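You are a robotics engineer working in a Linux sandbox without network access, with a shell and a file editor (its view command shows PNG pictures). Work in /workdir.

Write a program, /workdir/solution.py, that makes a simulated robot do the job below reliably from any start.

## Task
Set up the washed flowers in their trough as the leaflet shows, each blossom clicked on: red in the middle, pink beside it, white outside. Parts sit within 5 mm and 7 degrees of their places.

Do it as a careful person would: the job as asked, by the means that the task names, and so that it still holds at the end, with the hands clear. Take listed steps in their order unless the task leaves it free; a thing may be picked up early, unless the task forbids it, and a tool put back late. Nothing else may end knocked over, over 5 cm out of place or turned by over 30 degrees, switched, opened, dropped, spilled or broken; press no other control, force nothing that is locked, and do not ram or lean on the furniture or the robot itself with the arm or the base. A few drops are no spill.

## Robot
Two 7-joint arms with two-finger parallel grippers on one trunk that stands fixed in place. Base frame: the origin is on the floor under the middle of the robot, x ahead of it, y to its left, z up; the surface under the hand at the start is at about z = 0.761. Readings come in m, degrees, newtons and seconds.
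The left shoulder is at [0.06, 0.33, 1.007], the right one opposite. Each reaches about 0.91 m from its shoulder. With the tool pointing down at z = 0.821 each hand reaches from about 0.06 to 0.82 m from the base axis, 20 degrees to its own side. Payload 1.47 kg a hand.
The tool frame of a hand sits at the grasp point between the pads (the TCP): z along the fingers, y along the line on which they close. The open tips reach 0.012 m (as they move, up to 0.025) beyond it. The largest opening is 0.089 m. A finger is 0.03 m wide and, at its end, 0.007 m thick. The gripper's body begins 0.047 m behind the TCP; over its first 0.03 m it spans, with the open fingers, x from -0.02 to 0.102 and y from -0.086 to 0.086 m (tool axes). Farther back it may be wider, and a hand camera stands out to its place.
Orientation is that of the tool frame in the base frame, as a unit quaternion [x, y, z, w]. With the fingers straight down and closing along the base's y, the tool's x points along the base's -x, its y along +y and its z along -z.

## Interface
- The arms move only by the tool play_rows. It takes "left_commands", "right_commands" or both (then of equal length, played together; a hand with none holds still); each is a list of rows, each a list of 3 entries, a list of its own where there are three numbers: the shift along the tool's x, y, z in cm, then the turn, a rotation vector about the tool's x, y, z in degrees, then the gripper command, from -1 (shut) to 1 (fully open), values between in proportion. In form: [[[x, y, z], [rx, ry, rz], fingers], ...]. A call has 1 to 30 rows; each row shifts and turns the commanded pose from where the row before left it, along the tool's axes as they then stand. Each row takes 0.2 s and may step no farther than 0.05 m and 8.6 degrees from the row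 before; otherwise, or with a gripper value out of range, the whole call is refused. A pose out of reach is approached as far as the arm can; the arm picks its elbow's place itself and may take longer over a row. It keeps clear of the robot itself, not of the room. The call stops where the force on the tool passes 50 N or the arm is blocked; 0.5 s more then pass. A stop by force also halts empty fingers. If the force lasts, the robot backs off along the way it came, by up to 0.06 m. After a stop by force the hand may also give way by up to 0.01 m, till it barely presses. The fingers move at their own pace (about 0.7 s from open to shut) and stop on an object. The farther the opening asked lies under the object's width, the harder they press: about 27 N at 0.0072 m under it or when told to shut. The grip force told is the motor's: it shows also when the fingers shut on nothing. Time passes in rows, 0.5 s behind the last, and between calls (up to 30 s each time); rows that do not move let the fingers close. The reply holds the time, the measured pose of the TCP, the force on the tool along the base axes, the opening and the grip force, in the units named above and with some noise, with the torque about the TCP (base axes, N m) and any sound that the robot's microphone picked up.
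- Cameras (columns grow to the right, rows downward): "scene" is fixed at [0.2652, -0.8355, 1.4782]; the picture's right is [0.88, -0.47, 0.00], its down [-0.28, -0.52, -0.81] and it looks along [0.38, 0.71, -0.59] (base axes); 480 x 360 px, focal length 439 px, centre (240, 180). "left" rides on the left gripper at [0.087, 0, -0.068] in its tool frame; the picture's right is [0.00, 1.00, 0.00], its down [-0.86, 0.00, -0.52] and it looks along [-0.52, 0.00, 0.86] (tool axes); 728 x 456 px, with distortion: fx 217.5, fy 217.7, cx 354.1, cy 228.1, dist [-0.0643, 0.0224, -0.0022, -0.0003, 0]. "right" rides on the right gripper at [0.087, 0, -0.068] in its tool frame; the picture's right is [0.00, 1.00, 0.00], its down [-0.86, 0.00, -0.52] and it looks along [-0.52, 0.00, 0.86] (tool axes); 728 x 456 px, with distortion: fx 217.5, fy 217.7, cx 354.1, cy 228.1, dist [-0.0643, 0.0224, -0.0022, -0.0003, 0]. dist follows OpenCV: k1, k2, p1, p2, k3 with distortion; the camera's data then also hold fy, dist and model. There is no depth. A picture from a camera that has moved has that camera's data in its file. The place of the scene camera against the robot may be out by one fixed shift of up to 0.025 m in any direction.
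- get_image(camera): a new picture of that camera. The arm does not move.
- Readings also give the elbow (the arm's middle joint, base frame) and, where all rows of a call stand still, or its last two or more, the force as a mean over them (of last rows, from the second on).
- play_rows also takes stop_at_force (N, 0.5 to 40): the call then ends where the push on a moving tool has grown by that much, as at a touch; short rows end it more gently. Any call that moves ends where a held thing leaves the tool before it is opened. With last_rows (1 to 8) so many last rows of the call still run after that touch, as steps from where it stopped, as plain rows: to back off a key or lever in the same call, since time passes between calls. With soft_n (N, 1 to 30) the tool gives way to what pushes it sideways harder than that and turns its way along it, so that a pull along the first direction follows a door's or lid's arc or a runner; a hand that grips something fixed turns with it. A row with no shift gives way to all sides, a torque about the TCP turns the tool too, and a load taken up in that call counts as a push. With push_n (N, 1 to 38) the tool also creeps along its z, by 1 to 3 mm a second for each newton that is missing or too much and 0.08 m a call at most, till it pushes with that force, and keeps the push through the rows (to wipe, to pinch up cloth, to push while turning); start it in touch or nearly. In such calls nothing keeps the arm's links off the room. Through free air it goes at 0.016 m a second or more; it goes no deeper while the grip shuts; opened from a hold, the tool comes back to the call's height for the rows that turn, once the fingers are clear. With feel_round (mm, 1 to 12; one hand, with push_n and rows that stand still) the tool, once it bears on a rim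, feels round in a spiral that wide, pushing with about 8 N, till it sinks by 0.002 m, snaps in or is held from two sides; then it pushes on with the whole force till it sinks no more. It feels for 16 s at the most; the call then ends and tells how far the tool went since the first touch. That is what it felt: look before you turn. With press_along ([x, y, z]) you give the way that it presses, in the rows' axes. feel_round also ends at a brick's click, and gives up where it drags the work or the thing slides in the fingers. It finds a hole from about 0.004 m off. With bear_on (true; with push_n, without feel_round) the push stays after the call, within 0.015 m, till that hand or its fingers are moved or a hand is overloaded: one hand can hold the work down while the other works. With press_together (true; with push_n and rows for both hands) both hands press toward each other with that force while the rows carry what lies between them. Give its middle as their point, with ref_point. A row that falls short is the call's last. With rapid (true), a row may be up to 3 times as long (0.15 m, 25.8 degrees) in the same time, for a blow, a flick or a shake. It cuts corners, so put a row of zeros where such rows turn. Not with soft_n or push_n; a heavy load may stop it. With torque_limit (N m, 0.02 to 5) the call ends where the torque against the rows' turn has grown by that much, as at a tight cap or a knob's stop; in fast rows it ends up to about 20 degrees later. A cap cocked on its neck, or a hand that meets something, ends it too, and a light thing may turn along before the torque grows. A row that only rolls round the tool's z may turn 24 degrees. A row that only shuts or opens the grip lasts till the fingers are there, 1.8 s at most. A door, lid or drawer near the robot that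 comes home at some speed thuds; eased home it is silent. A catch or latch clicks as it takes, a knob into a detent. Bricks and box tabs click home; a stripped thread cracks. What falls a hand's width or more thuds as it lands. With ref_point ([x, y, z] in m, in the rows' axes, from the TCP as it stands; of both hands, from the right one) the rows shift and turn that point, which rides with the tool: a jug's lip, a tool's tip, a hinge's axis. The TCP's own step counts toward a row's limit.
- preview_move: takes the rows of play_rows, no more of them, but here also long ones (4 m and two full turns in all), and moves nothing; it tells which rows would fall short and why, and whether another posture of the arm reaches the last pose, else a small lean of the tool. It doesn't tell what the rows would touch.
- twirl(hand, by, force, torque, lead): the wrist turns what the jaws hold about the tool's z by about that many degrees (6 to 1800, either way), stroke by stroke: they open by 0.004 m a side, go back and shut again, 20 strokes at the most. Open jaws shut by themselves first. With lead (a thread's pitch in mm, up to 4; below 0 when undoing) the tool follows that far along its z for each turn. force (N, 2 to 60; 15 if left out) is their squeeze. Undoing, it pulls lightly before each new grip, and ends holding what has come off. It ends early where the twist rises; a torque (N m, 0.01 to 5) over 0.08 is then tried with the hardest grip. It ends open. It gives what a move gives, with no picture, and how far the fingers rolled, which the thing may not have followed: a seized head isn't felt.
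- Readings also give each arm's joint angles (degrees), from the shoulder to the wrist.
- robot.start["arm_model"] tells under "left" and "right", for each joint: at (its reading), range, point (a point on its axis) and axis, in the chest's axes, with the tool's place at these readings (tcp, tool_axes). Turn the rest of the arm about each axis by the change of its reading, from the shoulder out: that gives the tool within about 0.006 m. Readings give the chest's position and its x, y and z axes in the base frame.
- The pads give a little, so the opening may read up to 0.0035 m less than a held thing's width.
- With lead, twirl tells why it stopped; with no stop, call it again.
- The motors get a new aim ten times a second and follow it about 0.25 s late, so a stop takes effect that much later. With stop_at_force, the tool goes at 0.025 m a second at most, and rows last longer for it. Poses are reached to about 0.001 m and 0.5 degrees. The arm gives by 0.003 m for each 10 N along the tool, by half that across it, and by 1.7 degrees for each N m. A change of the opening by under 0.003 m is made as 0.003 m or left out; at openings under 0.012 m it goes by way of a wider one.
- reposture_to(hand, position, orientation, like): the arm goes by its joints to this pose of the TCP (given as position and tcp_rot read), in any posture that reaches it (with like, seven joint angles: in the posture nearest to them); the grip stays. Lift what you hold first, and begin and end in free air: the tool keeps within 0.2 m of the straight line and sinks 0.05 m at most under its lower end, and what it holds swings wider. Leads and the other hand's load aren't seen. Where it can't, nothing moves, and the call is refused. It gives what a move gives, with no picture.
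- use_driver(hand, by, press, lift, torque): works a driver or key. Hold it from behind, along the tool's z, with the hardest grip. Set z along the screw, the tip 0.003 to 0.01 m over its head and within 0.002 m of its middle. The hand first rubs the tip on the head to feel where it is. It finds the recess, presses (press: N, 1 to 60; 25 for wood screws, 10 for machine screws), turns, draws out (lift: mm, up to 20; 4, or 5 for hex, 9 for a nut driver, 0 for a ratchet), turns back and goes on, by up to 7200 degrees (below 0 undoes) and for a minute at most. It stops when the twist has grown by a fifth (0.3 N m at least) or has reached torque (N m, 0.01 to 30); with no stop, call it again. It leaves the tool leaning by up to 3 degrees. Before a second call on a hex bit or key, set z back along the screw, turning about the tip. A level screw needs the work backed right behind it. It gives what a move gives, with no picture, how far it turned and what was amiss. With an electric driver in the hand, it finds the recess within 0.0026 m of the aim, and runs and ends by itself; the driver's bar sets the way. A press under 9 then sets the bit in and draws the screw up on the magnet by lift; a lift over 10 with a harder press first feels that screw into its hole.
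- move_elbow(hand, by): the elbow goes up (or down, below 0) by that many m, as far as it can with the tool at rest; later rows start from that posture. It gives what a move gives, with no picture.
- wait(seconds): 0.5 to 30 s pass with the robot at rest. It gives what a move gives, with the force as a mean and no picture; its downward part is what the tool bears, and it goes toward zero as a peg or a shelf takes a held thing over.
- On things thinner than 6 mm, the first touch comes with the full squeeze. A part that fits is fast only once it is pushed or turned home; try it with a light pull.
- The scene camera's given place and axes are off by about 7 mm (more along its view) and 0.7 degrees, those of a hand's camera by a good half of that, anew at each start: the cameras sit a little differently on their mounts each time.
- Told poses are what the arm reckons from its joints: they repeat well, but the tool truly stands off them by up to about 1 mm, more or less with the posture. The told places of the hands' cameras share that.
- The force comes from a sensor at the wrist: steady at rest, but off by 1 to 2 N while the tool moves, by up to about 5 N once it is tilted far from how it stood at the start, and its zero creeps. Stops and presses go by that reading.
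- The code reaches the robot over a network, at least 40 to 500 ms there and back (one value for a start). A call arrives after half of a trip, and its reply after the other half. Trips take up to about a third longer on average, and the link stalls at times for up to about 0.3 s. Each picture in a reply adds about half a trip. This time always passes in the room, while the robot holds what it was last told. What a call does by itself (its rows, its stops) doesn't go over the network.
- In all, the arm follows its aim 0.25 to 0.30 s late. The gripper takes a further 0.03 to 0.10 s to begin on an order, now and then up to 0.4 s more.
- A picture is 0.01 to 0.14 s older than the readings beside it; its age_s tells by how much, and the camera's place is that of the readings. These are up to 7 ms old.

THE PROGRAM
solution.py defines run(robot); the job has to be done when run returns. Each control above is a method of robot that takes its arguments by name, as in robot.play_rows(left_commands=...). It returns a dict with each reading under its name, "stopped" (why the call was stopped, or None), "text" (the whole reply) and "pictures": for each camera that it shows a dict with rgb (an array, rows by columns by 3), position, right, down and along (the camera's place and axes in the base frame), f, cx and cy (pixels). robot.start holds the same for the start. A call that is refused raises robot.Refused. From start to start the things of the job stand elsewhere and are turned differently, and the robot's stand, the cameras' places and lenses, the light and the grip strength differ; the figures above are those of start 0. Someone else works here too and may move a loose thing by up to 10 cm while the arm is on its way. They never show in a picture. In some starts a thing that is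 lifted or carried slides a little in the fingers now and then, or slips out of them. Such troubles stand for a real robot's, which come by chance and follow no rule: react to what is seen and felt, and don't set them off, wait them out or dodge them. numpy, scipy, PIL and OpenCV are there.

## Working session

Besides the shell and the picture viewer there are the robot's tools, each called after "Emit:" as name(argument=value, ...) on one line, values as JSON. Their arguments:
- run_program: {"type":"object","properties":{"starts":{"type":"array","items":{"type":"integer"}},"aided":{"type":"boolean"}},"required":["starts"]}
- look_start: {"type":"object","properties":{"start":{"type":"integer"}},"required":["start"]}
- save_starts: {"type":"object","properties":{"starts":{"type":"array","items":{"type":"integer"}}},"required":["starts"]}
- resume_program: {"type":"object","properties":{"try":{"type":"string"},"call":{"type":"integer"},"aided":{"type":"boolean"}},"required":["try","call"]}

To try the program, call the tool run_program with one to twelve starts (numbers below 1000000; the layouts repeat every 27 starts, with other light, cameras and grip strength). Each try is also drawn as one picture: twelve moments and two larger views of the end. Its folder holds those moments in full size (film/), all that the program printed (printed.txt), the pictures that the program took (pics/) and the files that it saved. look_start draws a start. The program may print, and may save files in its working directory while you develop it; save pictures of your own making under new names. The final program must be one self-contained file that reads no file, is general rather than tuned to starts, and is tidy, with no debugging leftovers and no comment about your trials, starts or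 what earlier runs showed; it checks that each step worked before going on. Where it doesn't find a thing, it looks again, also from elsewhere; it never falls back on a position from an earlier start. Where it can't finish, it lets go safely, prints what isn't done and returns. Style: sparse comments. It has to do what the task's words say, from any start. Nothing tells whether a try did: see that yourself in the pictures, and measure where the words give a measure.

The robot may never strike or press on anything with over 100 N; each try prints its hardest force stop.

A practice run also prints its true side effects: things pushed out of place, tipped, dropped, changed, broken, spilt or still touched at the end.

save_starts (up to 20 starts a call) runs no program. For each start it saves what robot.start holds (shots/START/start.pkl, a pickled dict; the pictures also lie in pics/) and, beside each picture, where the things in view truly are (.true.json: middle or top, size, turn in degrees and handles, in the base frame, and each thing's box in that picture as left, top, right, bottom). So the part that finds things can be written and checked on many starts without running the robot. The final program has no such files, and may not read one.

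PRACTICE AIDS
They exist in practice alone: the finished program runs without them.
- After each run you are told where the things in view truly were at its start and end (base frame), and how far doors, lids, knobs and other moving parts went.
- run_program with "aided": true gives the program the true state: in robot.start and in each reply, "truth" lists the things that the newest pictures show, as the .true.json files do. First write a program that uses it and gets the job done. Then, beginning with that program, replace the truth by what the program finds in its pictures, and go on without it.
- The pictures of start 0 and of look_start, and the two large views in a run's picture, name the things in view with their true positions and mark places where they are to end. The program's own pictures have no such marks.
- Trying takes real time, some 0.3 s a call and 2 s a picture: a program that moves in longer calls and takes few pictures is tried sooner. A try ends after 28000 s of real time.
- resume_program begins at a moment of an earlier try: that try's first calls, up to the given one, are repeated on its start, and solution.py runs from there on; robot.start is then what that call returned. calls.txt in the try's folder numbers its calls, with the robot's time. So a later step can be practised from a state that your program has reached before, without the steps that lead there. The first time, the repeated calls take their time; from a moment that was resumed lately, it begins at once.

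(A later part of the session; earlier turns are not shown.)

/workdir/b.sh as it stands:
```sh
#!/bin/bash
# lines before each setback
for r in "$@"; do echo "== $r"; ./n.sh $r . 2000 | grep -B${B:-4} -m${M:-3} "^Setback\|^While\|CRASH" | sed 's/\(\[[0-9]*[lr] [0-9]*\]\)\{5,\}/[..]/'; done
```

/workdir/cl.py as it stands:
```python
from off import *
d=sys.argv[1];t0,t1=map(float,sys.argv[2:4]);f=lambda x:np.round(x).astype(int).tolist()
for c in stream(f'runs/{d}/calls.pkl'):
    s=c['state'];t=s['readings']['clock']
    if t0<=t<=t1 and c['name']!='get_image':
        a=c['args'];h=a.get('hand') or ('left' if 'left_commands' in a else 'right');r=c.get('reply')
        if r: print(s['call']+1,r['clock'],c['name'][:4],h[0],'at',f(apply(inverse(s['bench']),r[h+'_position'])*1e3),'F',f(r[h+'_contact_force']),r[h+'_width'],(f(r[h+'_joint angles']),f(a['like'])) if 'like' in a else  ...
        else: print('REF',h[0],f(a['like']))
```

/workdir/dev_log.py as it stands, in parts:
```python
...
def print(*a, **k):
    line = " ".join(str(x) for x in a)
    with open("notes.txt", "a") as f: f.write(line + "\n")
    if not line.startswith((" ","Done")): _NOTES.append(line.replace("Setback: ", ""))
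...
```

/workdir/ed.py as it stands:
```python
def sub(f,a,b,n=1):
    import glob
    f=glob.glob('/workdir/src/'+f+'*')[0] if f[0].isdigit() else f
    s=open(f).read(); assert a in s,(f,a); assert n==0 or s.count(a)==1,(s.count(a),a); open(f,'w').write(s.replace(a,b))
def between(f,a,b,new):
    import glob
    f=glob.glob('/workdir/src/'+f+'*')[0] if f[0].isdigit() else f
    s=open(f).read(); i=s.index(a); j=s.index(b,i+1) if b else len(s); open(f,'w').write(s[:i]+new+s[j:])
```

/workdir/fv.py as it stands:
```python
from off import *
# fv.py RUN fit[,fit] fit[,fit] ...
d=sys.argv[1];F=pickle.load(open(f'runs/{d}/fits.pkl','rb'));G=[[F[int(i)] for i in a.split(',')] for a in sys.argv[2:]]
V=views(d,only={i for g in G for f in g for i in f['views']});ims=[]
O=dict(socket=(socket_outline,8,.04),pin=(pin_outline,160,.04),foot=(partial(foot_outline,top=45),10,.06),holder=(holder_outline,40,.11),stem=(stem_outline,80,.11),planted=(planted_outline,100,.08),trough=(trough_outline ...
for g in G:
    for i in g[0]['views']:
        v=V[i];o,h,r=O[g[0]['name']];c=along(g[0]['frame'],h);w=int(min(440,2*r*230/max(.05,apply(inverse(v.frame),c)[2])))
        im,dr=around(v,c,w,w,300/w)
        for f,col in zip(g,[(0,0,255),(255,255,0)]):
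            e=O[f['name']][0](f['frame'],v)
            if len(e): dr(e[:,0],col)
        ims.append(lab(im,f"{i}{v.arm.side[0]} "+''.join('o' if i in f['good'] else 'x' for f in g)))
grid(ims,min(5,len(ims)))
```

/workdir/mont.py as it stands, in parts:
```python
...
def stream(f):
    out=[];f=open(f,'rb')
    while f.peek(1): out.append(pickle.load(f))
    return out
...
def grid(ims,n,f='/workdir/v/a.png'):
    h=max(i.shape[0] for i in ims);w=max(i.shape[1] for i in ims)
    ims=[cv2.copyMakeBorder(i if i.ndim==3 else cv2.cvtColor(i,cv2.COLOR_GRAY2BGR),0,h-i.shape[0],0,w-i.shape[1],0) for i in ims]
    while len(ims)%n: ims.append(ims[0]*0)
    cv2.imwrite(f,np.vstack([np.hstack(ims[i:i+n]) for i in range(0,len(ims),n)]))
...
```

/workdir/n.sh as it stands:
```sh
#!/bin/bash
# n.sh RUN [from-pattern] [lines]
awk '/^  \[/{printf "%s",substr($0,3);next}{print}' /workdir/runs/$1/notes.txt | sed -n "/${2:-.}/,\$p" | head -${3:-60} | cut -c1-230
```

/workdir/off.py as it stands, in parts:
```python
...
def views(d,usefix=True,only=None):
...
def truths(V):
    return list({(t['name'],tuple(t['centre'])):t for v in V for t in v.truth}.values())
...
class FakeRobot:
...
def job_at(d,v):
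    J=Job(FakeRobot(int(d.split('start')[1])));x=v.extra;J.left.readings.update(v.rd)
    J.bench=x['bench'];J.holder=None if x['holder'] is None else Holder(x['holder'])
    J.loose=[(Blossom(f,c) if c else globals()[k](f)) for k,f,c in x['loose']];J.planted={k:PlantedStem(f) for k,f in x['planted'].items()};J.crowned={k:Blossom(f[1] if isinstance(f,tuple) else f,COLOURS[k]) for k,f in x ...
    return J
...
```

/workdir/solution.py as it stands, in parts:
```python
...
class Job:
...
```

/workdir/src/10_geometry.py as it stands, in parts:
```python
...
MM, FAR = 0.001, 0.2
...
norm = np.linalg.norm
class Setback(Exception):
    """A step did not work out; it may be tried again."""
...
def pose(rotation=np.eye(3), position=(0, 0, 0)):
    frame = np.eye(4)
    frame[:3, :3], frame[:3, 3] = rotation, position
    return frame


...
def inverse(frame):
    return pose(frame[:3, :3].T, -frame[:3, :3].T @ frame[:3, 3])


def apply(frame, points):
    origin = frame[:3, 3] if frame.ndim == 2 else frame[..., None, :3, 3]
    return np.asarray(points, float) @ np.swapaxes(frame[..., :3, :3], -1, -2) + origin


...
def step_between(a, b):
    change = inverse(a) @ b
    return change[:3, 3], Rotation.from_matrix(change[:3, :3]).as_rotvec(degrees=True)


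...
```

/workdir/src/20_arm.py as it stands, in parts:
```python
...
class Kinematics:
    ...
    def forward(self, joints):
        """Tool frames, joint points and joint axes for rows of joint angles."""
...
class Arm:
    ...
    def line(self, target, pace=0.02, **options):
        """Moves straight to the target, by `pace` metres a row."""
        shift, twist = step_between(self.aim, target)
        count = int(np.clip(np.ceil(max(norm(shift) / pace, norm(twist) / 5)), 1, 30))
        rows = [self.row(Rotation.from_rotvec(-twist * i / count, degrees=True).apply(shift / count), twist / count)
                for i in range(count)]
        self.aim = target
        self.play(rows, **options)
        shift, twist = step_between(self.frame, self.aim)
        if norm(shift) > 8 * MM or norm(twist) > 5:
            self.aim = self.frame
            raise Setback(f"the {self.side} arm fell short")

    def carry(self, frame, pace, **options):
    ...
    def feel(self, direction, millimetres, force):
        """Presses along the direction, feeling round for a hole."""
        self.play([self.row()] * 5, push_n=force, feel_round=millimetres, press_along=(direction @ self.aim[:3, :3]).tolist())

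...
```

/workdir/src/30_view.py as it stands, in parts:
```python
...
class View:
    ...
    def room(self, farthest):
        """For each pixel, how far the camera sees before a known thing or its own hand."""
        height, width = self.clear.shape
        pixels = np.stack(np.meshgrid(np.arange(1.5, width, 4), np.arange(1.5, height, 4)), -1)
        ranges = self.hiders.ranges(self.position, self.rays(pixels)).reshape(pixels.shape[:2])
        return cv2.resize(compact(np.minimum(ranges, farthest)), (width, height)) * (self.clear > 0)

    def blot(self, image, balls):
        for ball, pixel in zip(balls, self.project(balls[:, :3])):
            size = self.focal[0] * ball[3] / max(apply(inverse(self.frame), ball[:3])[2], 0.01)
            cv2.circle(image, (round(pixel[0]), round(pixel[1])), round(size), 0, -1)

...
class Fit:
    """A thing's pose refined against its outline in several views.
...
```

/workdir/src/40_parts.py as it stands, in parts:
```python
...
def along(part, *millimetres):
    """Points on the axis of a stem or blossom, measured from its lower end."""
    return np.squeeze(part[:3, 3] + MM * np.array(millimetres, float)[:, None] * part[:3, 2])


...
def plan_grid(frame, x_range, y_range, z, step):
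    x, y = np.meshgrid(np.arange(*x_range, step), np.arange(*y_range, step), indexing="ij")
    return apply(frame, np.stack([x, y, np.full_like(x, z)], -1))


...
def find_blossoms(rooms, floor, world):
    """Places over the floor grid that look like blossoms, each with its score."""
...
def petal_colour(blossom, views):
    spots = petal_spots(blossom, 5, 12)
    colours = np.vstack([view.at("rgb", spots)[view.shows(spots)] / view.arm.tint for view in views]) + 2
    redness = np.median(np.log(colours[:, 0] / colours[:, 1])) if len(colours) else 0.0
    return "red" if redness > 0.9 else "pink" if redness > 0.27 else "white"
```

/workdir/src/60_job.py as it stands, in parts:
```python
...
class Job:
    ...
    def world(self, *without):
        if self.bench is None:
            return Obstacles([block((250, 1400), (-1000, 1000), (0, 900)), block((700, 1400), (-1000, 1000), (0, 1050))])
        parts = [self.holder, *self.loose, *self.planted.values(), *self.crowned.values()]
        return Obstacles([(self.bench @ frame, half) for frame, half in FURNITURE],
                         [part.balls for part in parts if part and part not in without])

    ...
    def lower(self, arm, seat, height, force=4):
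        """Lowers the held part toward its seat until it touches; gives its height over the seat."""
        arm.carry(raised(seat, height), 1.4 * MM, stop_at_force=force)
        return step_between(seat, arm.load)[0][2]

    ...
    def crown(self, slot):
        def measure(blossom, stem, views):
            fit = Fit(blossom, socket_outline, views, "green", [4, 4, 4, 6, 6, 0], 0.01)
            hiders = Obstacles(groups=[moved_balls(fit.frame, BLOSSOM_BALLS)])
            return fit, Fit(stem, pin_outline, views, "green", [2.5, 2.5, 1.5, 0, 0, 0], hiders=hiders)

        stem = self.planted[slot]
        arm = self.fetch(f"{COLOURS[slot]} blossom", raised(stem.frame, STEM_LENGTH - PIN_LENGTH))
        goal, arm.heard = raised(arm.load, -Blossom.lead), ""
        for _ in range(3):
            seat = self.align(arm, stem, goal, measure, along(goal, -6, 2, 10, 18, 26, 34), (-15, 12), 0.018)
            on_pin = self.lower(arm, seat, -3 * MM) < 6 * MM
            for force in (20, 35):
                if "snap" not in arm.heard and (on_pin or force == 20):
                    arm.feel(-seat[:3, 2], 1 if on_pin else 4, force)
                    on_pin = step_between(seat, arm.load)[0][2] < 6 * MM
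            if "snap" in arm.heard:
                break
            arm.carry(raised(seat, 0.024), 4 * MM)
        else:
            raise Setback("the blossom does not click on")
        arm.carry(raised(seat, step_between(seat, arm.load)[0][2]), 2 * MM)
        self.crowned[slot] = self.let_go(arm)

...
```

```bash
cd /workdir && python - <<'E'
from off import *
for d,t0,t1 in(('013_start118',700,860),('013_start126',660,740),('013_start122',545,680)):
  print(d)
  for c in stream(f'runs/{d}/calls.pkl'):
    r=c.get('reply');a=c['args']
    if r and c['name']=='play_rows' and t0<r['clock']<t1 and len(a)>1:
        h=a.get('hand') or ('left' if 'left_commands' in a else 'right');rows=a.get(h+'_commands')
        print(c['state']['call'],r['clock'],h[0],np.array(r[h+'_position'])*1e3,r[h+'_contact_force'],r[h+'_width'],{k[:4]:v for k,v in a.items() if k in('push_n','feel_round','stop_at_force')},r['stopped'] and r['stopped'].split('): ')[1][:22],r.get('heard',''),[l[-26:] for l in r['text'].splitlines() if 'since' in l])
E
./n.sh 013_start118 . 3000 | grep -B42 -m1 "does not click" | grep -v "stop\|lower" | cut -c1-100 | head -24
```

```text
013_start118
374 702.0 r [ 696.5 -155.2  983.8] [-0.4, -0.4, 1.6] 0.0456 {'stop': 4} the force on the tool   []
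375 719.5 r [ 696.6 -155.2  982.2] [0.0, -1.3, 8.0] 0.0456 {'push': 20, 'feel': 1} None  ['-0.0007, -0.0003, -0.0006]']
376 736.4 r [ 696.2 -155.1  982. ] [-0.1, -1.0, 8.1] 0.0452 {'push': 35, 'feel': 1} None  ['[-0.0002, 0.0001, -0.0002]']
387 756.0 r [ 697.4 -154.4  984.2] [-0.3, -0.2, 2.0] 0.0452 {'stop': 4} the force on the tool   []
388 773.5 r [ 698.7 -153.2  982.6] [0.4, -1.6, 8.3] 0.0452 {'push': 20, 'feel': 1} None  [': [0.0006, 0.001, -0.0005]']
389 790.5 r [ 698.2 -153.6  982.1] [0.0, -1.0, 7.9] 0.0452 {'push': 35, 'feel': 1} None  ['-0.0006, -0.0005, -0.0002]']
399 809.4 r [ 697.2 -151.9  984.1] [-0.1, -0.4, 1.9] 0.0452 {'stop': 4} the force on the tool   []
400 826.9 r [ 696.7 -150.9  982.4] [-0.1, -2.0, 7.9] 0.0452 {'push': 20, 'feel': 1} None  ['[-0.0009, 0.0009, -0.0009]']
401 843.7 r [ 696.9 -150.9  982.3] [-0.2, -1.9, 8.0] 0.0452 {'push': 35, 'feel': 1} None  ['ch: [0.0002, -0.0001, 0.0]']
407 857.7 r [572.7   7.  808.7] [-0.1, -0.2, 0.4] 0.0452 {'stop': 4} None  []
013_start126
333 673.4 r [709.4 -64.8 991.8] [0.9, -1.2, 7.0] 0.0448 {'push': 20, 'feel': 1} None  ['[-0.0001, 0.0001, -0.0004]']
334 690.3 r [709.7 -64.5 991.5] [0.7, -0.6, 7.0] 0.0448 {'push': 35, 'feel': 1} None  ['[-0.0001, 0.0005, -0.0001]']
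346 712.8 r [709.9 -65.2 993.1] [0.9, -0.1, 1.3] 0.0448 {'stop': 4} the force on the tool   []
347 717.0 r [712.3 -63.4 991.1] [0.6, 0.2, 0.7] 0.0448 {'push': 20, 'feel': 1} it sank and bears agai snap [' [0.0024, 0.0011, -0.0012]']
013_start122
303 559.9 r [678.2  72.6 996.4] [0.1, -0.4, 7.9] 0.0452 {'push': 20, 'feel': 1} None  [': [0.0003, 0.001, -0.0006]']
304 576.8 r [678.8  71.4 996.1] [-0.6, -0.2, 7.8] 0.0452 {'push': 35, 'feel': 1} None  ['[0.0007, -0.0014, -0.0003]']
317 598.8 r [678.4  69.4 997.3] [-0.1, -0.1, 1.8] 0.0452 {'stop': 4} the force on the tool   []
318 616.1 r [679.3  69.1 996.1] [0.1, -0.5, 8.2] 0.0452 {'push': 20, 'feel': 1} None  ['[0.0014, -0.0007, -0.0006]']
319 633.0 r [680.7  67.5 996.1] [-0.4, -0.4, 8.3] 0.0452 {'push': 35, 'feel': 1} None  ['ch: [0.0011, -0.0016, 0.0]']
336 664.7 r [678.9  68.2 997.4] [-0.2, -0.3, 2.0] 0.0452 {'stop': 4} the force on the tool   []
337 668.0 r [680.3  68.2 995.3] [-0.5, -0.8, 1.8] 0.0452 {'push': 20, 'feel': 1} it sank and bears agai snap ['[0.0017, -0.0004, -0.0014]']
  took left stem 0.0082 tilt 74 tip [3.4 0.0 59.0] call 282
[93l 511][94r 516]  fit55 foot [-0.1 1.6 0.8 -1.9 0.8 0.0] 0.61 93,94
  fit56 holder [0.1 -1.9 1.3 -0.5 -0.1 0.3] 0.54 93,94
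[95l 530][96r 530]  fit57 planted [1.0 -3.0 0.2 0.6 0.0 -0.0] 0.57 95,96
Done: outer right stem.
  choose red blossom [11.2 -374.6 3.6 11.2 -374.6 30.6] right  [2.2 0.4 0.3] call 297
[97r 536][98r 541]  fit58 socket [4.2 -1.1 -6.7 -0.0 -0.0 -0.0] 0.62 97,98
[99r 548]  took right red blossom 0.0347 tilt 15 tip [2.6 0.0 17.3] call 309
[100l 566][101l 572]  fit59 socket [1.7 0.0 -1.2 -1.7 0.3 -0.0] 0.74 100,101
  fit60 pin [0.6 0.9 0.0 -0.0 0.0 -0.0] 0.55 100,101
Done: middle red blossom.
  choose pink blossom [-65.5 -214.5 2.4 -65.5 -214.5 29.4] right  [2.8 0.3 0.4] call 325
[102r 593][103r 596]  fit61 socket [2.0 1.8 1.1 -0.0 -0.0 -0.0] 0.72 102,103
[104r 604]  took right pink blossom 0.034 tilt 28 tip [4.7 0.0 18.2] call 337
[105l 629][106l 635]  fit62 socket [0.9 0.5 -0.9 -0.3 -1.5 -0.0] 0.78 105,106
  fit63 pin [-0.5 2.4 1.0 -0.0 -0.0 0.0] 0.70 105,106
Done: inner left pink blossom.
  choose pink blossom [12.7 -145.0 0.4 12.7 -145.0 27.4] right  [2.9 1.1 0.2] call 352
[107r 665][108r 670]  fit64 socket [-3.9 0.3 -3.2 0.0 0.0 0.0] 0.77 107,108
[109r 675]  took right pink blossom 0.0343 tilt 28 tip [4.7 0.0 18.2] call 365
[110l 690][111l 696]  fit65 socket [-0.3 -0.6 -0.8 2.2 -1.2 0.0] 0.89 110,111
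  fit66 pin [0.6 -2.0 -1.0 0.0 0.0 0.0] 0.62 110,111
[112l 740][113l 742]  fit67 socket [-3.7 -2.5 -6.6 -0.1 -0.4 -0.0] 0.91 112,113
  fit68 pin [-0.6 -1.6 -0.7 0.0 -0.0 0.0] 0.62 112,113
```

```bash
cd /workdir && python - <<'E'
from off import *
A={'play':[],'repo':[]};Bq={'play':[],'repo':[]}
for d in('013_start118','013_start126','013_start122'):
  C=[c for c in stream(f'runs/{d}/calls.pkl') if 'reply' in c and c['name']!='get_image']
  H=lambda c:c['args'].get('hand') or ('left' if 'left_commands' in c['args'] else 'right')
  fr=lambda r,h:pose(Rotation.from_quat(r[h+'_tcp_rot']).as_matrix(),r[h+'_position'])
  for c,n in zip(C,C[1:]):
    h=H(c);r=c['reply'];a=c['args']
    if r['stopped'] or 'push_n' in a: continue
    aim=pose(Rotation.from_quat(a['orientation']).as_matrix(),a['position']) if 'position' in a else c['state']['arms'][h]['aim']
    s,t=step_between(fr(r,h),aim);A[c['name'][:4]].append([norm(s)*1e3,norm(t)])
    if H(n)!=h: s,t=step_between(fr(r,h),fr(n['reply'],h));Bq[c['name'][:4]].append([norm(s)*1e3,norm(t)])
for k in A: print(k,np.percentile(A[k],[50,90,97],axis=0).T.ravel(),np.percentile(Bq[k],[50,90,99],axis=0).T.ravel())
E
```

```text
play [0.72 1.58 6.83 0.24 0.43 0.75] [0.37 0.58 0.78 0.   0.16 0.19]
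repo [0.59 0.99 1.32 0.22 0.34 0.39] [0.33 0.63 1.09 0.1  0.2  0.35]
```

```bash
cd /workdir && cat > e.py <<'E'
from ed import *
sub('20','''        shift, twist = step_between(self.frame, self.aim)
        if norm(shift) > 8 * MM or norm(twist) > 5:
            self.aim = self.frame
            raise Setback(f"the {self.side} arm fell short")
''','''        short = norm(step_between(self.frame, self.aim)[0])
        if short > 4 * MM:
            self.aim = self.frame
        if short > 12 * MM:
            raise Setback(f"the {self.side} arm fell short")
''')
between('60','            on_pin = self.lower(arm','            if "snap" in arm.heard:','''            if self.lower(arm, seat, -3 * MM) > 6 * MM:
                arm.feel(-seat[:3, 2], 4, 10)
            for force in (12, 24, 36):
                if "snap" not in arm.heard and step_between(seat, arm.load)[0][2] < 6 * MM:
                    self.lower(arm, seat, -(3 + force / 3) * MM, force)
''')
E
python e.py; B=6 M=2 ./b.sh 013_start122 013_start112 | cut -c1-170;  ./n.sh 013_start118 . 3000 | grep -B6 -A2 "not where" | cut -c1-150 | sed 's/\(\[[0-9]*[lr] [0-9]*\]\)\{5,\}/[..]/'; ./n.sh 013_start125 . 3000 | grep -B4 "no clear way"| cut -c1-150; ./n.sh 013_start110 . 3000 | grep -B4 "get hold"| cut -c1-150
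```

```text
== 013_start122
[30l 138][31r 138]  fit20 holder [-0.1 -0.4 -0.5 -0.1 -0.2 0.4] 0.74 30,31
Done: holder in the trough.
  choose stem [22.9 379.5 3.6 -133.6 411.7 11.9] left  [3.8 1.6 0.6] call 83
[32l 145][33l 149]  fit21 stem [-1.6 0.3 -0.3 0.4 0.3 0.0] 0.88 32,33
[34l 154]  fit22 stem [-0.5 0.0 0.2 -0.3 0.1 0.0] 0.75 34
  stop l 160.6 the held thing left the tool thud 0.0
Setback: the stem slipped out of the fingers.
--
  fit70 pin [-0.8 3.1 0.7 -0.0 -0.0 -0.0] 0.72 105,106
  stop l 728.0 touch  0.0459
  lower 3.3
  stop l 731.1 sank snap 0.0459
Done: inner left pink blossom.
  choose pink blossom [-9.0 -148.7 -5.1 -9.0 -148.7 21.9] left  [3.9 1.6 0.3] call 371
Setback: the left camera has no clear view.
== 013_start112
[26l 135][27r 135]  fit14 holder [0.3 -0.1 -1.1 1.0 0.1 0.2] 0.53 26,27
Done: holder in the trough.
  choose stem [-110.2 195.8 14.6 -152.4 41.6 18.3] right  [3.1 1.6 0.4] call 74
[28r 144][29r 148]  fit15 stem [-7.8 -3.2 -3.4 2.5 -1.3 0.0] 0.57 28,29
[30r 153]  fit16 stem [-2.6 0.2 -0.1 -0.1 -1.5 -0.0] 0.47 30
  stop r 157.0 touch  0.0182
Setback: the fingers did not get hold of the stem.
[70l 397][71r 397]  fit48 planted [2.7 0.4 -1.9 -1.9 0.5 -0.0] 0.73 70,71
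Done: outer left stem.
  choose white blossom [52.2 197.8 -4.9 52.2 197.8 22.1] left ASIDE [3.1 1.0 0.5] call 226
[72l 406][73l 412]  fit49 socket [2.9 -2.1 0.9 -1.4 -2.1 -0.0] 0.39 72,73x
[74l 414]  fit50 socket [-3.4 -0.9 0.4 -3.8 13.7 0.0] 0.51 72x,73,74
[75l 420]  fit51 socket [3.1 -2.4 2.0 2.1 4.3 -0.0] 0.30 72x,73x,74x,75x
Setback: the white blossom is not where it was seen.
[..]  stock s3 p4 p2 w2 w2 r
  choose stem [83.9 163.7 -6.7 39.5 314.6 22.8] left  [9.1 6.1 1.5] call 271
[110l 745][111r 745]  fit73 planted [-0.3 -3.1 1.1 1.3 -0.4 -0.0] 0.73 110,111
Done: inner right stem.
  choose stem [0.6 229.4 5.0 -145.9 167.9 23.8] right ASIDE [3.7 2.2 0.5] call 352
[112r 765][113r 773]  fit74 stem [0.2 0.3 0.4 0.0 0.2 0.0] 0.89 112,113
Setback: the right arm has no clear way.
  choose stem [-20.6 253.7 4.3 18.2 99.1 17.9] left ASIDE [6.2 4.8 0.4] call 339
[109l 632][110l 636]  fit86 stem [-0.4 1.5 -1.2 -1.2 -0.5 -0.0] 0.90 109,110
[111l 642]  fit87 stem [-0.3 -0.3 1.1 0.6 -0.0 -0.0] 0.54 111
  stop l 644.6 touch  0.0177
Setback: the fingers did not get hold of the stem.
--
  choose stem [-20.6 254.7 2.4 17.3 100.3 20.3] left ASIDE [6.7 5.3 0.5] call 390
[127l 731][128l 736]  fit89 stem [0.0 0.7 0.9 0.2 -0.2 -0.0] 0.89 127,128
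[129l 743]  fit90 stem [-0.5 -0.5 0.5 0.6 -0.0 0.0] 0.58 129
  stop l 745.7 touch  0.0177
Setback: the fingers did not get hold of the stem.
```

```bash
cd /workdir && for r in runs/01[23]_*; do echo -n "${r:5} "; grep -h "stock" $r/notes.txt | cut -c9- | tr '\n' '|'; echo; done | cut -c1-260; python cl.py 013_start110 640 647 | cut -c1-80; python cl.py 013_start112 152 158 | cut -c1-80; python fv.py 013_start110 86 87 89; cp v/a.png v/b.png;  python fv.py 013_start112 15 16; python -c "
from mont import *
grid([cv2.imread('v/b.png'),cv2.imread('v/a.png')],1)"
```

```text
012_start0 h1 s1 s1 s1 s1 s1 p4 r4 w2 w3 p5|s1 s1 p1 r4 w2 p3 w3|s2 s1 p1 r3 w1 p2 w3|s1 s1 p4 r3 w3 p3 w5|
012_start10 h1 s2 s1 s1 s1 s2 p3 w440 r6 p11 w2|s3 p2 r4 p9 w1 w5|s3 p5 p9 w2 r7 w2|s6 p2 p12 w3 w3 r4|s3 p6 r4 p12 w2 w4|s4 p4 r6 p11 w6 w5|s3 p6 r3 w3 w4 p9|
012_start2 h1 s3 s1 s3 s1 s4 p3 r5 p4 w4 w3|s2 p3 r5 p4 w2 w4|s2 p3 r1 p3 w2 w4|s2 p4 r2 p4 w3 w4|s3 p6 r3 w5 p3 w5|s3 p4 p1 r3 w3 w5|s2 p5 r2 p1 w3 w5|
012_start23 h1 s2 s1 s1 s0 s0 p2 p12 w2 w5 r2|w3 w5 p8|
012_start26 h1 s2 s2 s2 s1 s2 p2 r2 p1 w2 w3|s3 p3 p3 r3 w1 w3|
012_start4 h1 s1 s1 s0 s3 s0 p5 p4 w2 r3 w4|h1 s1 s0 s1 s5 s1 p4 p3 w1 r2 w4|h1 s1 s1 s1 s1 s1 p3 p3 w2 r7 w3|h1 s1 s0 s1 s1 s1 p5 p2 w3 r2 w2|h1 s0 s1 s3 s1 s1 p2 p2 r2 w4 w1|h1 s1 s6 s1 s1 s1 p2 p3 w3 r2 w4|h1 s1 s1 s1 s1 s1 p3 p2 r3 w2 w3|
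012_start5 h1 s2 s2 s2 s1 s1 p3 r6 w4 p12 w5|w4 w6 p5|
012_start7 h1 s1 s1 s1 s23 s1 r5 p1 w1 w3 p4|s1 s1 p3 r3 w2 w0 p3|
012_start8 h1 s0 s2 s2 s1 s6 p3 r8 w5 w2 p3|
013_start110 h1 s1 s2 s3 s2 s2 p3 r4 w1 p9 w3|h1 s2 s2 s2 s1 s2 r4 p3 p11 w2 w4|s2 p3 r4 w3 p3 w3|s2 p2 w4 r5 p4 w4|
013_start112 h1 s1 s0 s1 s1 s1 p1 p6 w2 w3 r6|s0 s4 s1 s1 s3 p6 r6 p4 w2 w3|
013_start114 h1 s2 s1 s1 s1 s17 r5 p7 w2 w3 p4|s1 r3 p3 w4 w3 p6|
013_start117 h1 s1 s1 s1 s1 s2 r3 p11 w4 w4 p4|
013_start118 h1 s2 s0 s1 s1 s4 p3 r5 w437 w3 p5|s3 p4 p2 w2 w2 r4|w3 w4 p8|
013_start119 h2 s1 s1 s3 s2 s2 p5 w3 p4 w5 r4|h1 s2 s3 s2 s1 s2 p4 w2 w4 r10 p4|h1 s2 s2 s3 s1 s2 p4 w5 p4 w5 r5|s2 s1 p3 w2 r10 p4 w5|p6 r7 p4 w5 w4|w4|
013_start120 h1 s7 s2 s2 s4 s2 p4 r3 p4 w2 w3|s2 s3 s4 p3 p4 w3 w7 r6|s0 p4 r4 p3 w3 w2|s1 p3 r5 p2 w2 w3|p5 p3 w3 w4|
013_start121 h1 s1 s2 s3 s1 s1 p5 w5 w4 r6 p2|
013_start122 h1 s2 s2 s1 s1 s2 p4 w2 w8 p4 r5|s1 s2 s2 s1 s2 p10 r4 w4 w3 p5|p9 w4 w5|
013_start123 h1 s2 s1 s1 s1 s1 r3 w2 p4 w5 p4|
013_start125 h1 s2 s1 s1 s2 s1 p5 w4 p4 w4 r6|h1 s1 s1 s3 s10 s1 p3 r3 w4 p1 w6|h1 s1 s3 s1 s1 s0 p3 p3 w2 w3 r6|s1 s1 p1 p5 w5 w5 r8|
013_start126 h1 s1 s1 s1 s0 s1 p3 r6 w3 w5 p2|
350 644.6 play l at [-22, 250, 46] F [-1, 0, 1] 0.0177  stopped in row 10 (left 
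351 645.8 play l at [-21, 250, 46] F [-1, 0, 1] 0.0171   
352 647.1 play l at [-21, 252, 73] F [0, 0, 0] 0.0177   
85 157.0 play r at [-137, 128, 47] F [-1, 0, 2] 0.0182  stopped in row 12 (right
86 158.2 play r at [-137, 127, 47] F [0, 1, 3] 0.0182   
```

View /workdir/v/a.png

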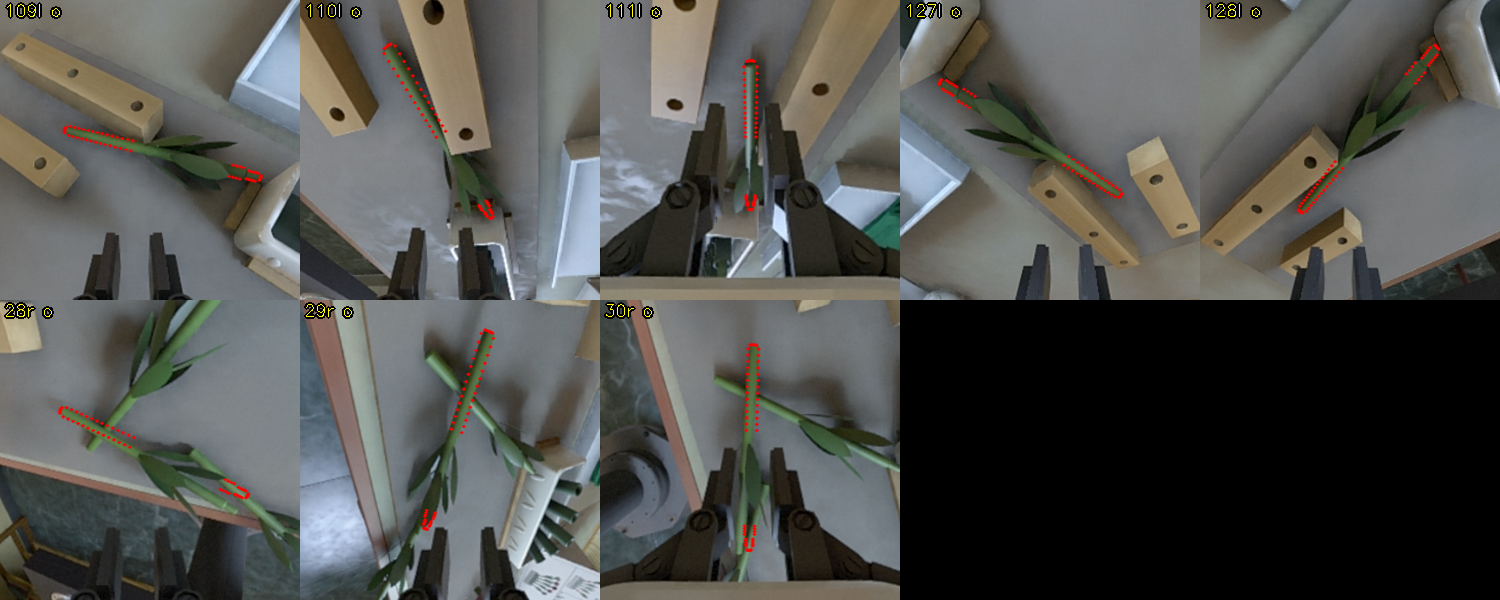

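```bash
cd /workdir && cat > mv.py <<'E'
from off import *
import os
for d in sorted(os.listdir('runs')):
    if not d.startswith(tuple(sys.argv[1:])): continue
    L=stream(f'runs/{d}/log2.pkl');known=[];out=[]
    for i,e in enumerate(L):
        x=e['extra']
        for t in e['truth'] or []:
            c=np.array(t['centre'])
            if any(n==t['name'] and norm(c-k)<.008 for n,k in known): continue
            seen=any(n==t['name'] for n,k in known);known.append((t['name'],c))
            if i>19 and seen and x['bench'] is not None:
                p=apply(inverse(x['bench']),c)*1e3
                if p[2]<41 or not any(k in t['name'] for k in('stem','blossom')): out.append(f"{i}:{t['name'].split()[-1][:4]}{p.round().astype(int).tolist()}")
    txt=open(f'runs/{d}/notes.txt').read()
    print(d[9:],'aside',txt.count('ASIDE'),' '.join(out))
E
python mv.py 012 013 | cut -c1-200
```

```text
0 aside 5 50:stem[-110, 29, 13] 116:stem[-133, -58, 13]
10 aside 1 53:stem[-138, 169, 14]
2 aside 1 46:stem[-133, -59, 13]
23 aside 1 58:stem[-131, 59, 13]
26 aside 1 82:stem[-131, 188, 15]
4 aside 25 23:hold[-136, -89, 39] 23:stem[-144, 126, 17] 50:hold[-135, -59, 39] 59:hold[-135, -119, 39] 86:hold[-110, -60, 39] 128:hold[-121, -110, 39] 158:hold[-85, -31, 39]
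5 aside 1 69:stem[-114, -1, 13]
7 aside 3 23:stem[-113, -32, 12] 59:stem[-89, 2, 12] 59:stem[-120, 337, 11] 89:stem[-109, -1, 12]
8 aside 2 55:stem[-112, 26, 13] 67:stem[-113, 68, 13]
110 aside 3 41:hold[-135, -62, 38] 148:stem[-139, -59, 13]
112 aside 1 23:stem[-145, 126, 16] 83:stem[-143, 118, 12]
114 aside 2 54:stem[-15, 132, 13] 80:stem[-130, 85, 13]
117 aside 3 44:stem[-138, 151, 13] 66:stem[-131, 158, 13]
118 aside 2 61:stem[-141, 149, 13] 117:blos[-130, 90, 19]
119 aside 1 49:hold[-115, -57, 38] 78:hold[-138, -31, 38] 146:stem[-143, -30, 13] 172:stem[-117, 69, 13] 189:blos[-110, -59, 19] 239:blos[-138, 32, 19]
120 aside 5 38:stem[-137, -32, 13] 70:stem[-113, -54, 13] 80:stem[-140, 64, 13] 92:stem[-132, 60, 13] 114:stem[-109, -9, 13]
121 aside 0 
122 aside 0 
123 aside 3 49:stem[-135, 149, 13] 66:stem[-131, 220, 13] 76:stem[-134, 179, 13]
125 aside 2 35:hold[-86, -37, 38] 63:hold[-108, -88, 38] 132:stem[-139, 70, 13]
126 aside 2 65:stem[-135, 90, 13]
```

```bash
cd /workdir && sed 's/if i>19 and seen and x\[.bench.\] is not None/if i<=19 and seen and x["bench"] is not None/' mv.py > mv0.py && python mv0.py 012 013 014| grep ":" | cut -c1-200; cat runs/013_start122/printed.txt | tail -3; ls runs/013_start122; python cl.py 013_start122 154 162; ./n.sh 013_start120 . 3000 | grep -B7 "slipped\|not where" | cut -c1-120
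```

```text
the stem slipped out of the fingers. the left camera has no clear view. The flowers are set up.
real 1304 cpu 126 views 136 MB 253
calls.pkl
calls.txt
film
film.png
fits.pkl
log2.pkl
notes.txt
pics
printed.txt
solution.py
93 158.6 play l at [-34, 397, 25] F [0, 0, 0] 0.0079   
94 160.6 play l at [-34, 397, 89] F [0, 0, 0] 0.0  stopped in row 8 (left hand): the held thing left the tool;  thud
95 161.9 play l at [-34, 397, 89] F [0, 0, 0] 0.0201   
96 163.8 play l at [-42, 414, 135] F [0, 0, 0] 0.0201   
  lower 4.0
[46l 279][47r 279]  fit34 planted [0.1 4.1 1.4 -1.8 0.2 -0.0] 0.71 46,47
Done: inner left stem.
  choose stem [28.1 184.5 12.4 -111.8 107.4 21.1] left ASIDE [3.7 2.2 0.5] call 149
[48l 298][49l 300]  fit35 stem [0.5 -0.4 0.4 -0.3 0.2 0.0] 0.74 48,49
[50l 302]  fit36 stem [0.6 -0.4 0.4 -0.3 0.1 0.0] 0.73 48,49,50
[51l 304]  fit37 stem [0.6 -0.4 0.4 -0.2 0.2 0.0] 0.73 48,49,50,51
Setback: the stem is not where it was seen.
--
[91l 603]  fit59 stem [0.6 -1.0 -0.8 -0.8 -0.6 -0.0] 0.56 91
  took left stem 0.0082 tilt 90 tip [6.0 0.0 156.0] call 303
  stop l 615.6 touch  0.0075
  choose stem [-135.3 -18.9 14.0 -135.2 140.9 22.0] left  [2.2 0.5 0.7] call 308
[92l 628][93l 634]  fit60 stem [5.6 -0.0 -1.7 2.9 -1.8 0.0] 0.76 92,93
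[94l 638]  fit61 stem [0.9 0.3 1.3 -0.4 0.5 0.0] 0.89 94
  stop l 644.1 the held thing left the tool  0.0
Setback: the stem slipped out of the fingers.
```

```bash
cd /workdir && cat > t15.py <<'E'
from off import *
import os
for d in sys.argv[1:]:
    V=views(d,only=set(range(21)));n=[v.index for v in V if v and 'peer' in v.tag][0];J=job_at(d,V[n]);W=[v for v in V[1:n] if v.opening<.015]
    J.loose=[p for p in J.loose if not isinstance(p,Blossom)];T=[t for t in truths(W) if 'blossom' in t['name']]
    for v in W: v.hiders=J.world(*[p for p in J.loose if isinstance(p,Stem)])
    rooms={v:v.room(.5) for v in W}
    for v,r in rooms.items():
        for p in J.loose:
            if isinstance(p,Stem): v.blot(r,p.balls)
    floor=plan_grid(J.bench,(-.3,.3),(-.56,.58),0,4*MM);o=[]
    for s,f in sorted(find_blossoms(rooms,floor,J.world()),key=lambda e:-e[0])[:7]:
        if s<.6: continue
        e=min(norm(along(f,19)-t['centre']) for t in T);fit=Fit(f,socket_outline,sorted(W,key=lambda v:norm(v.position-f[:3,3]))[:7],'green',[3,3,3,5,5,0],.006)
        o.append(f"{petal_colour(f,rooms)[0]}{'' if e<.02 else 'X'} {s:.2f}/{fit.support:.2f}")
    print(d[9:],' '.join(o))
E
python t15.py 012_start10 $(ls runs | grep ^013)
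```

```text
10 p 1.95/0.61 wX 1.93/0.00 r 1.92/0.64 p 1.89/0.41 w 1.86/0.71 w 1.82/0.66 wX 1.63/0.43
110 p 1.97/0.75 r 1.95/0.60 w 1.87/0.63 p 1.76/0.33 w 1.74/0.44 wX 1.23/0.28 wX 0.91/0.00
112 p 1.99/0.80 p 1.93/0.48 w 1.85/0.63 w 1.81/0.69 r 1.77/0.45 pX 0.91/0.00 wX 0.90/0.00
114 r 1.97/0.67 p 1.90/0.75 w 1.89/0.81 w 1.88/0.64 p 1.84/0.61 wX 0.90/0.00 wX 0.90/0.00
117 r 1.94/0.74 p 1.90/0.70 w 1.86/0.81 w 1.85/0.84 p 1.84/0.74 wX 0.90/0.00 wX 0.89/0.00
118 p 1.98/0.53 r 1.93/0.49 wX 1.89/0.00 w 1.86/0.51 p 1.86/0.47 w 1.83/0.59 wX 1.17/0.80
119 p 1.98/0.76 w 1.84/0.52 p 1.83/0.46 w 1.75/0.58 r 1.74/0.48 wX 1.69/0.42 wX 1.55/0.44
120 p 2.00/0.74 r 1.95/0.59 p 1.92/0.61 w 1.88/0.68 w 1.83/0.58 wX 0.94/0.00 wX 0.88/0.00
121 p 1.95/0.58 w 1.84/0.59 w 1.75/0.57 r 1.61/0.55 p 1.59/0.42 wX 1.05/0.39 wX 0.92/0.00
122 p 1.96/0.45 p 1.95/0.71 w 1.84/0.57 w 1.82/0.52 r 1.72/0.32 wX 1.61/0.42 pX 0.92/0.00
123 r 1.91/0.62 w 1.89/0.85 p 1.86/0.57 w 1.85/0.70 p 1.53/0.71 wX 0.92/0.00 wX 0.88/0.00
125 p 1.97/0.76 w 1.84/0.71 p 1.83/0.59 w 1.80/0.67 r 1.48/0.30 wX 0.91/0.00 wX 0.90/0.00
126 p 1.98/0.75 r 1.89/0.56 w 1.89/0.69 w 1.82/0.59 p 1.70/0.47 wX 1.08/0.00 wX 1.06/0.00
```

```bash
cd /workdir && cat > t16.py <<'E'
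from off import *
import os
T={};rows=[]
for d in sorted(os.listdir('runs')):
    if not d.startswith(sys.argv[1]): continue
    J=Job(FakeRobot(int(d.split('start')[1])))
    for c in stream(f'runs/{d}/calls.pkl'):
        s=c['state'];r=c.get('reply')
        if not r or not s['held'] or 'clock' not in r: continue
        h,(name,load)=list(s['held'].items())[0];dt=r['clock']-s['readings']['clock'];name=name.split()[-1];T[name]=T.get(name,0)+dt
        if c['name']=='reposture_to' and c['args']['hand']==h:
            a=getattr(J,h);F=a.kinematics.forward(np.linspace(s['readings'][h+'_joint angles'],r[h+'_joint angles'],20))[0]@s['arms'][h]['grasp']
            P=apply(inverse(s['bench']),np.array([along(f,80 if name=='stem' else 25) for f in F]))*1e3
            rows.append((dt,dt*(P[:,0]<-185).mean(),dt*(P[:,2]>280).mean(),P[:,0].min(),P[:,2].max()))
rows=np.array(rows);print(T,rows.sum(0)[:3],rows[:,3].min(),rows[:,4].max())
E
python t16.py 013
```

```text
{'holder': 894.1, 'stem': 2097.8, 'blossom': 2949.900000000004} [800.8   22.76  27.53] -308.0500839483371 395.5080595092365
```

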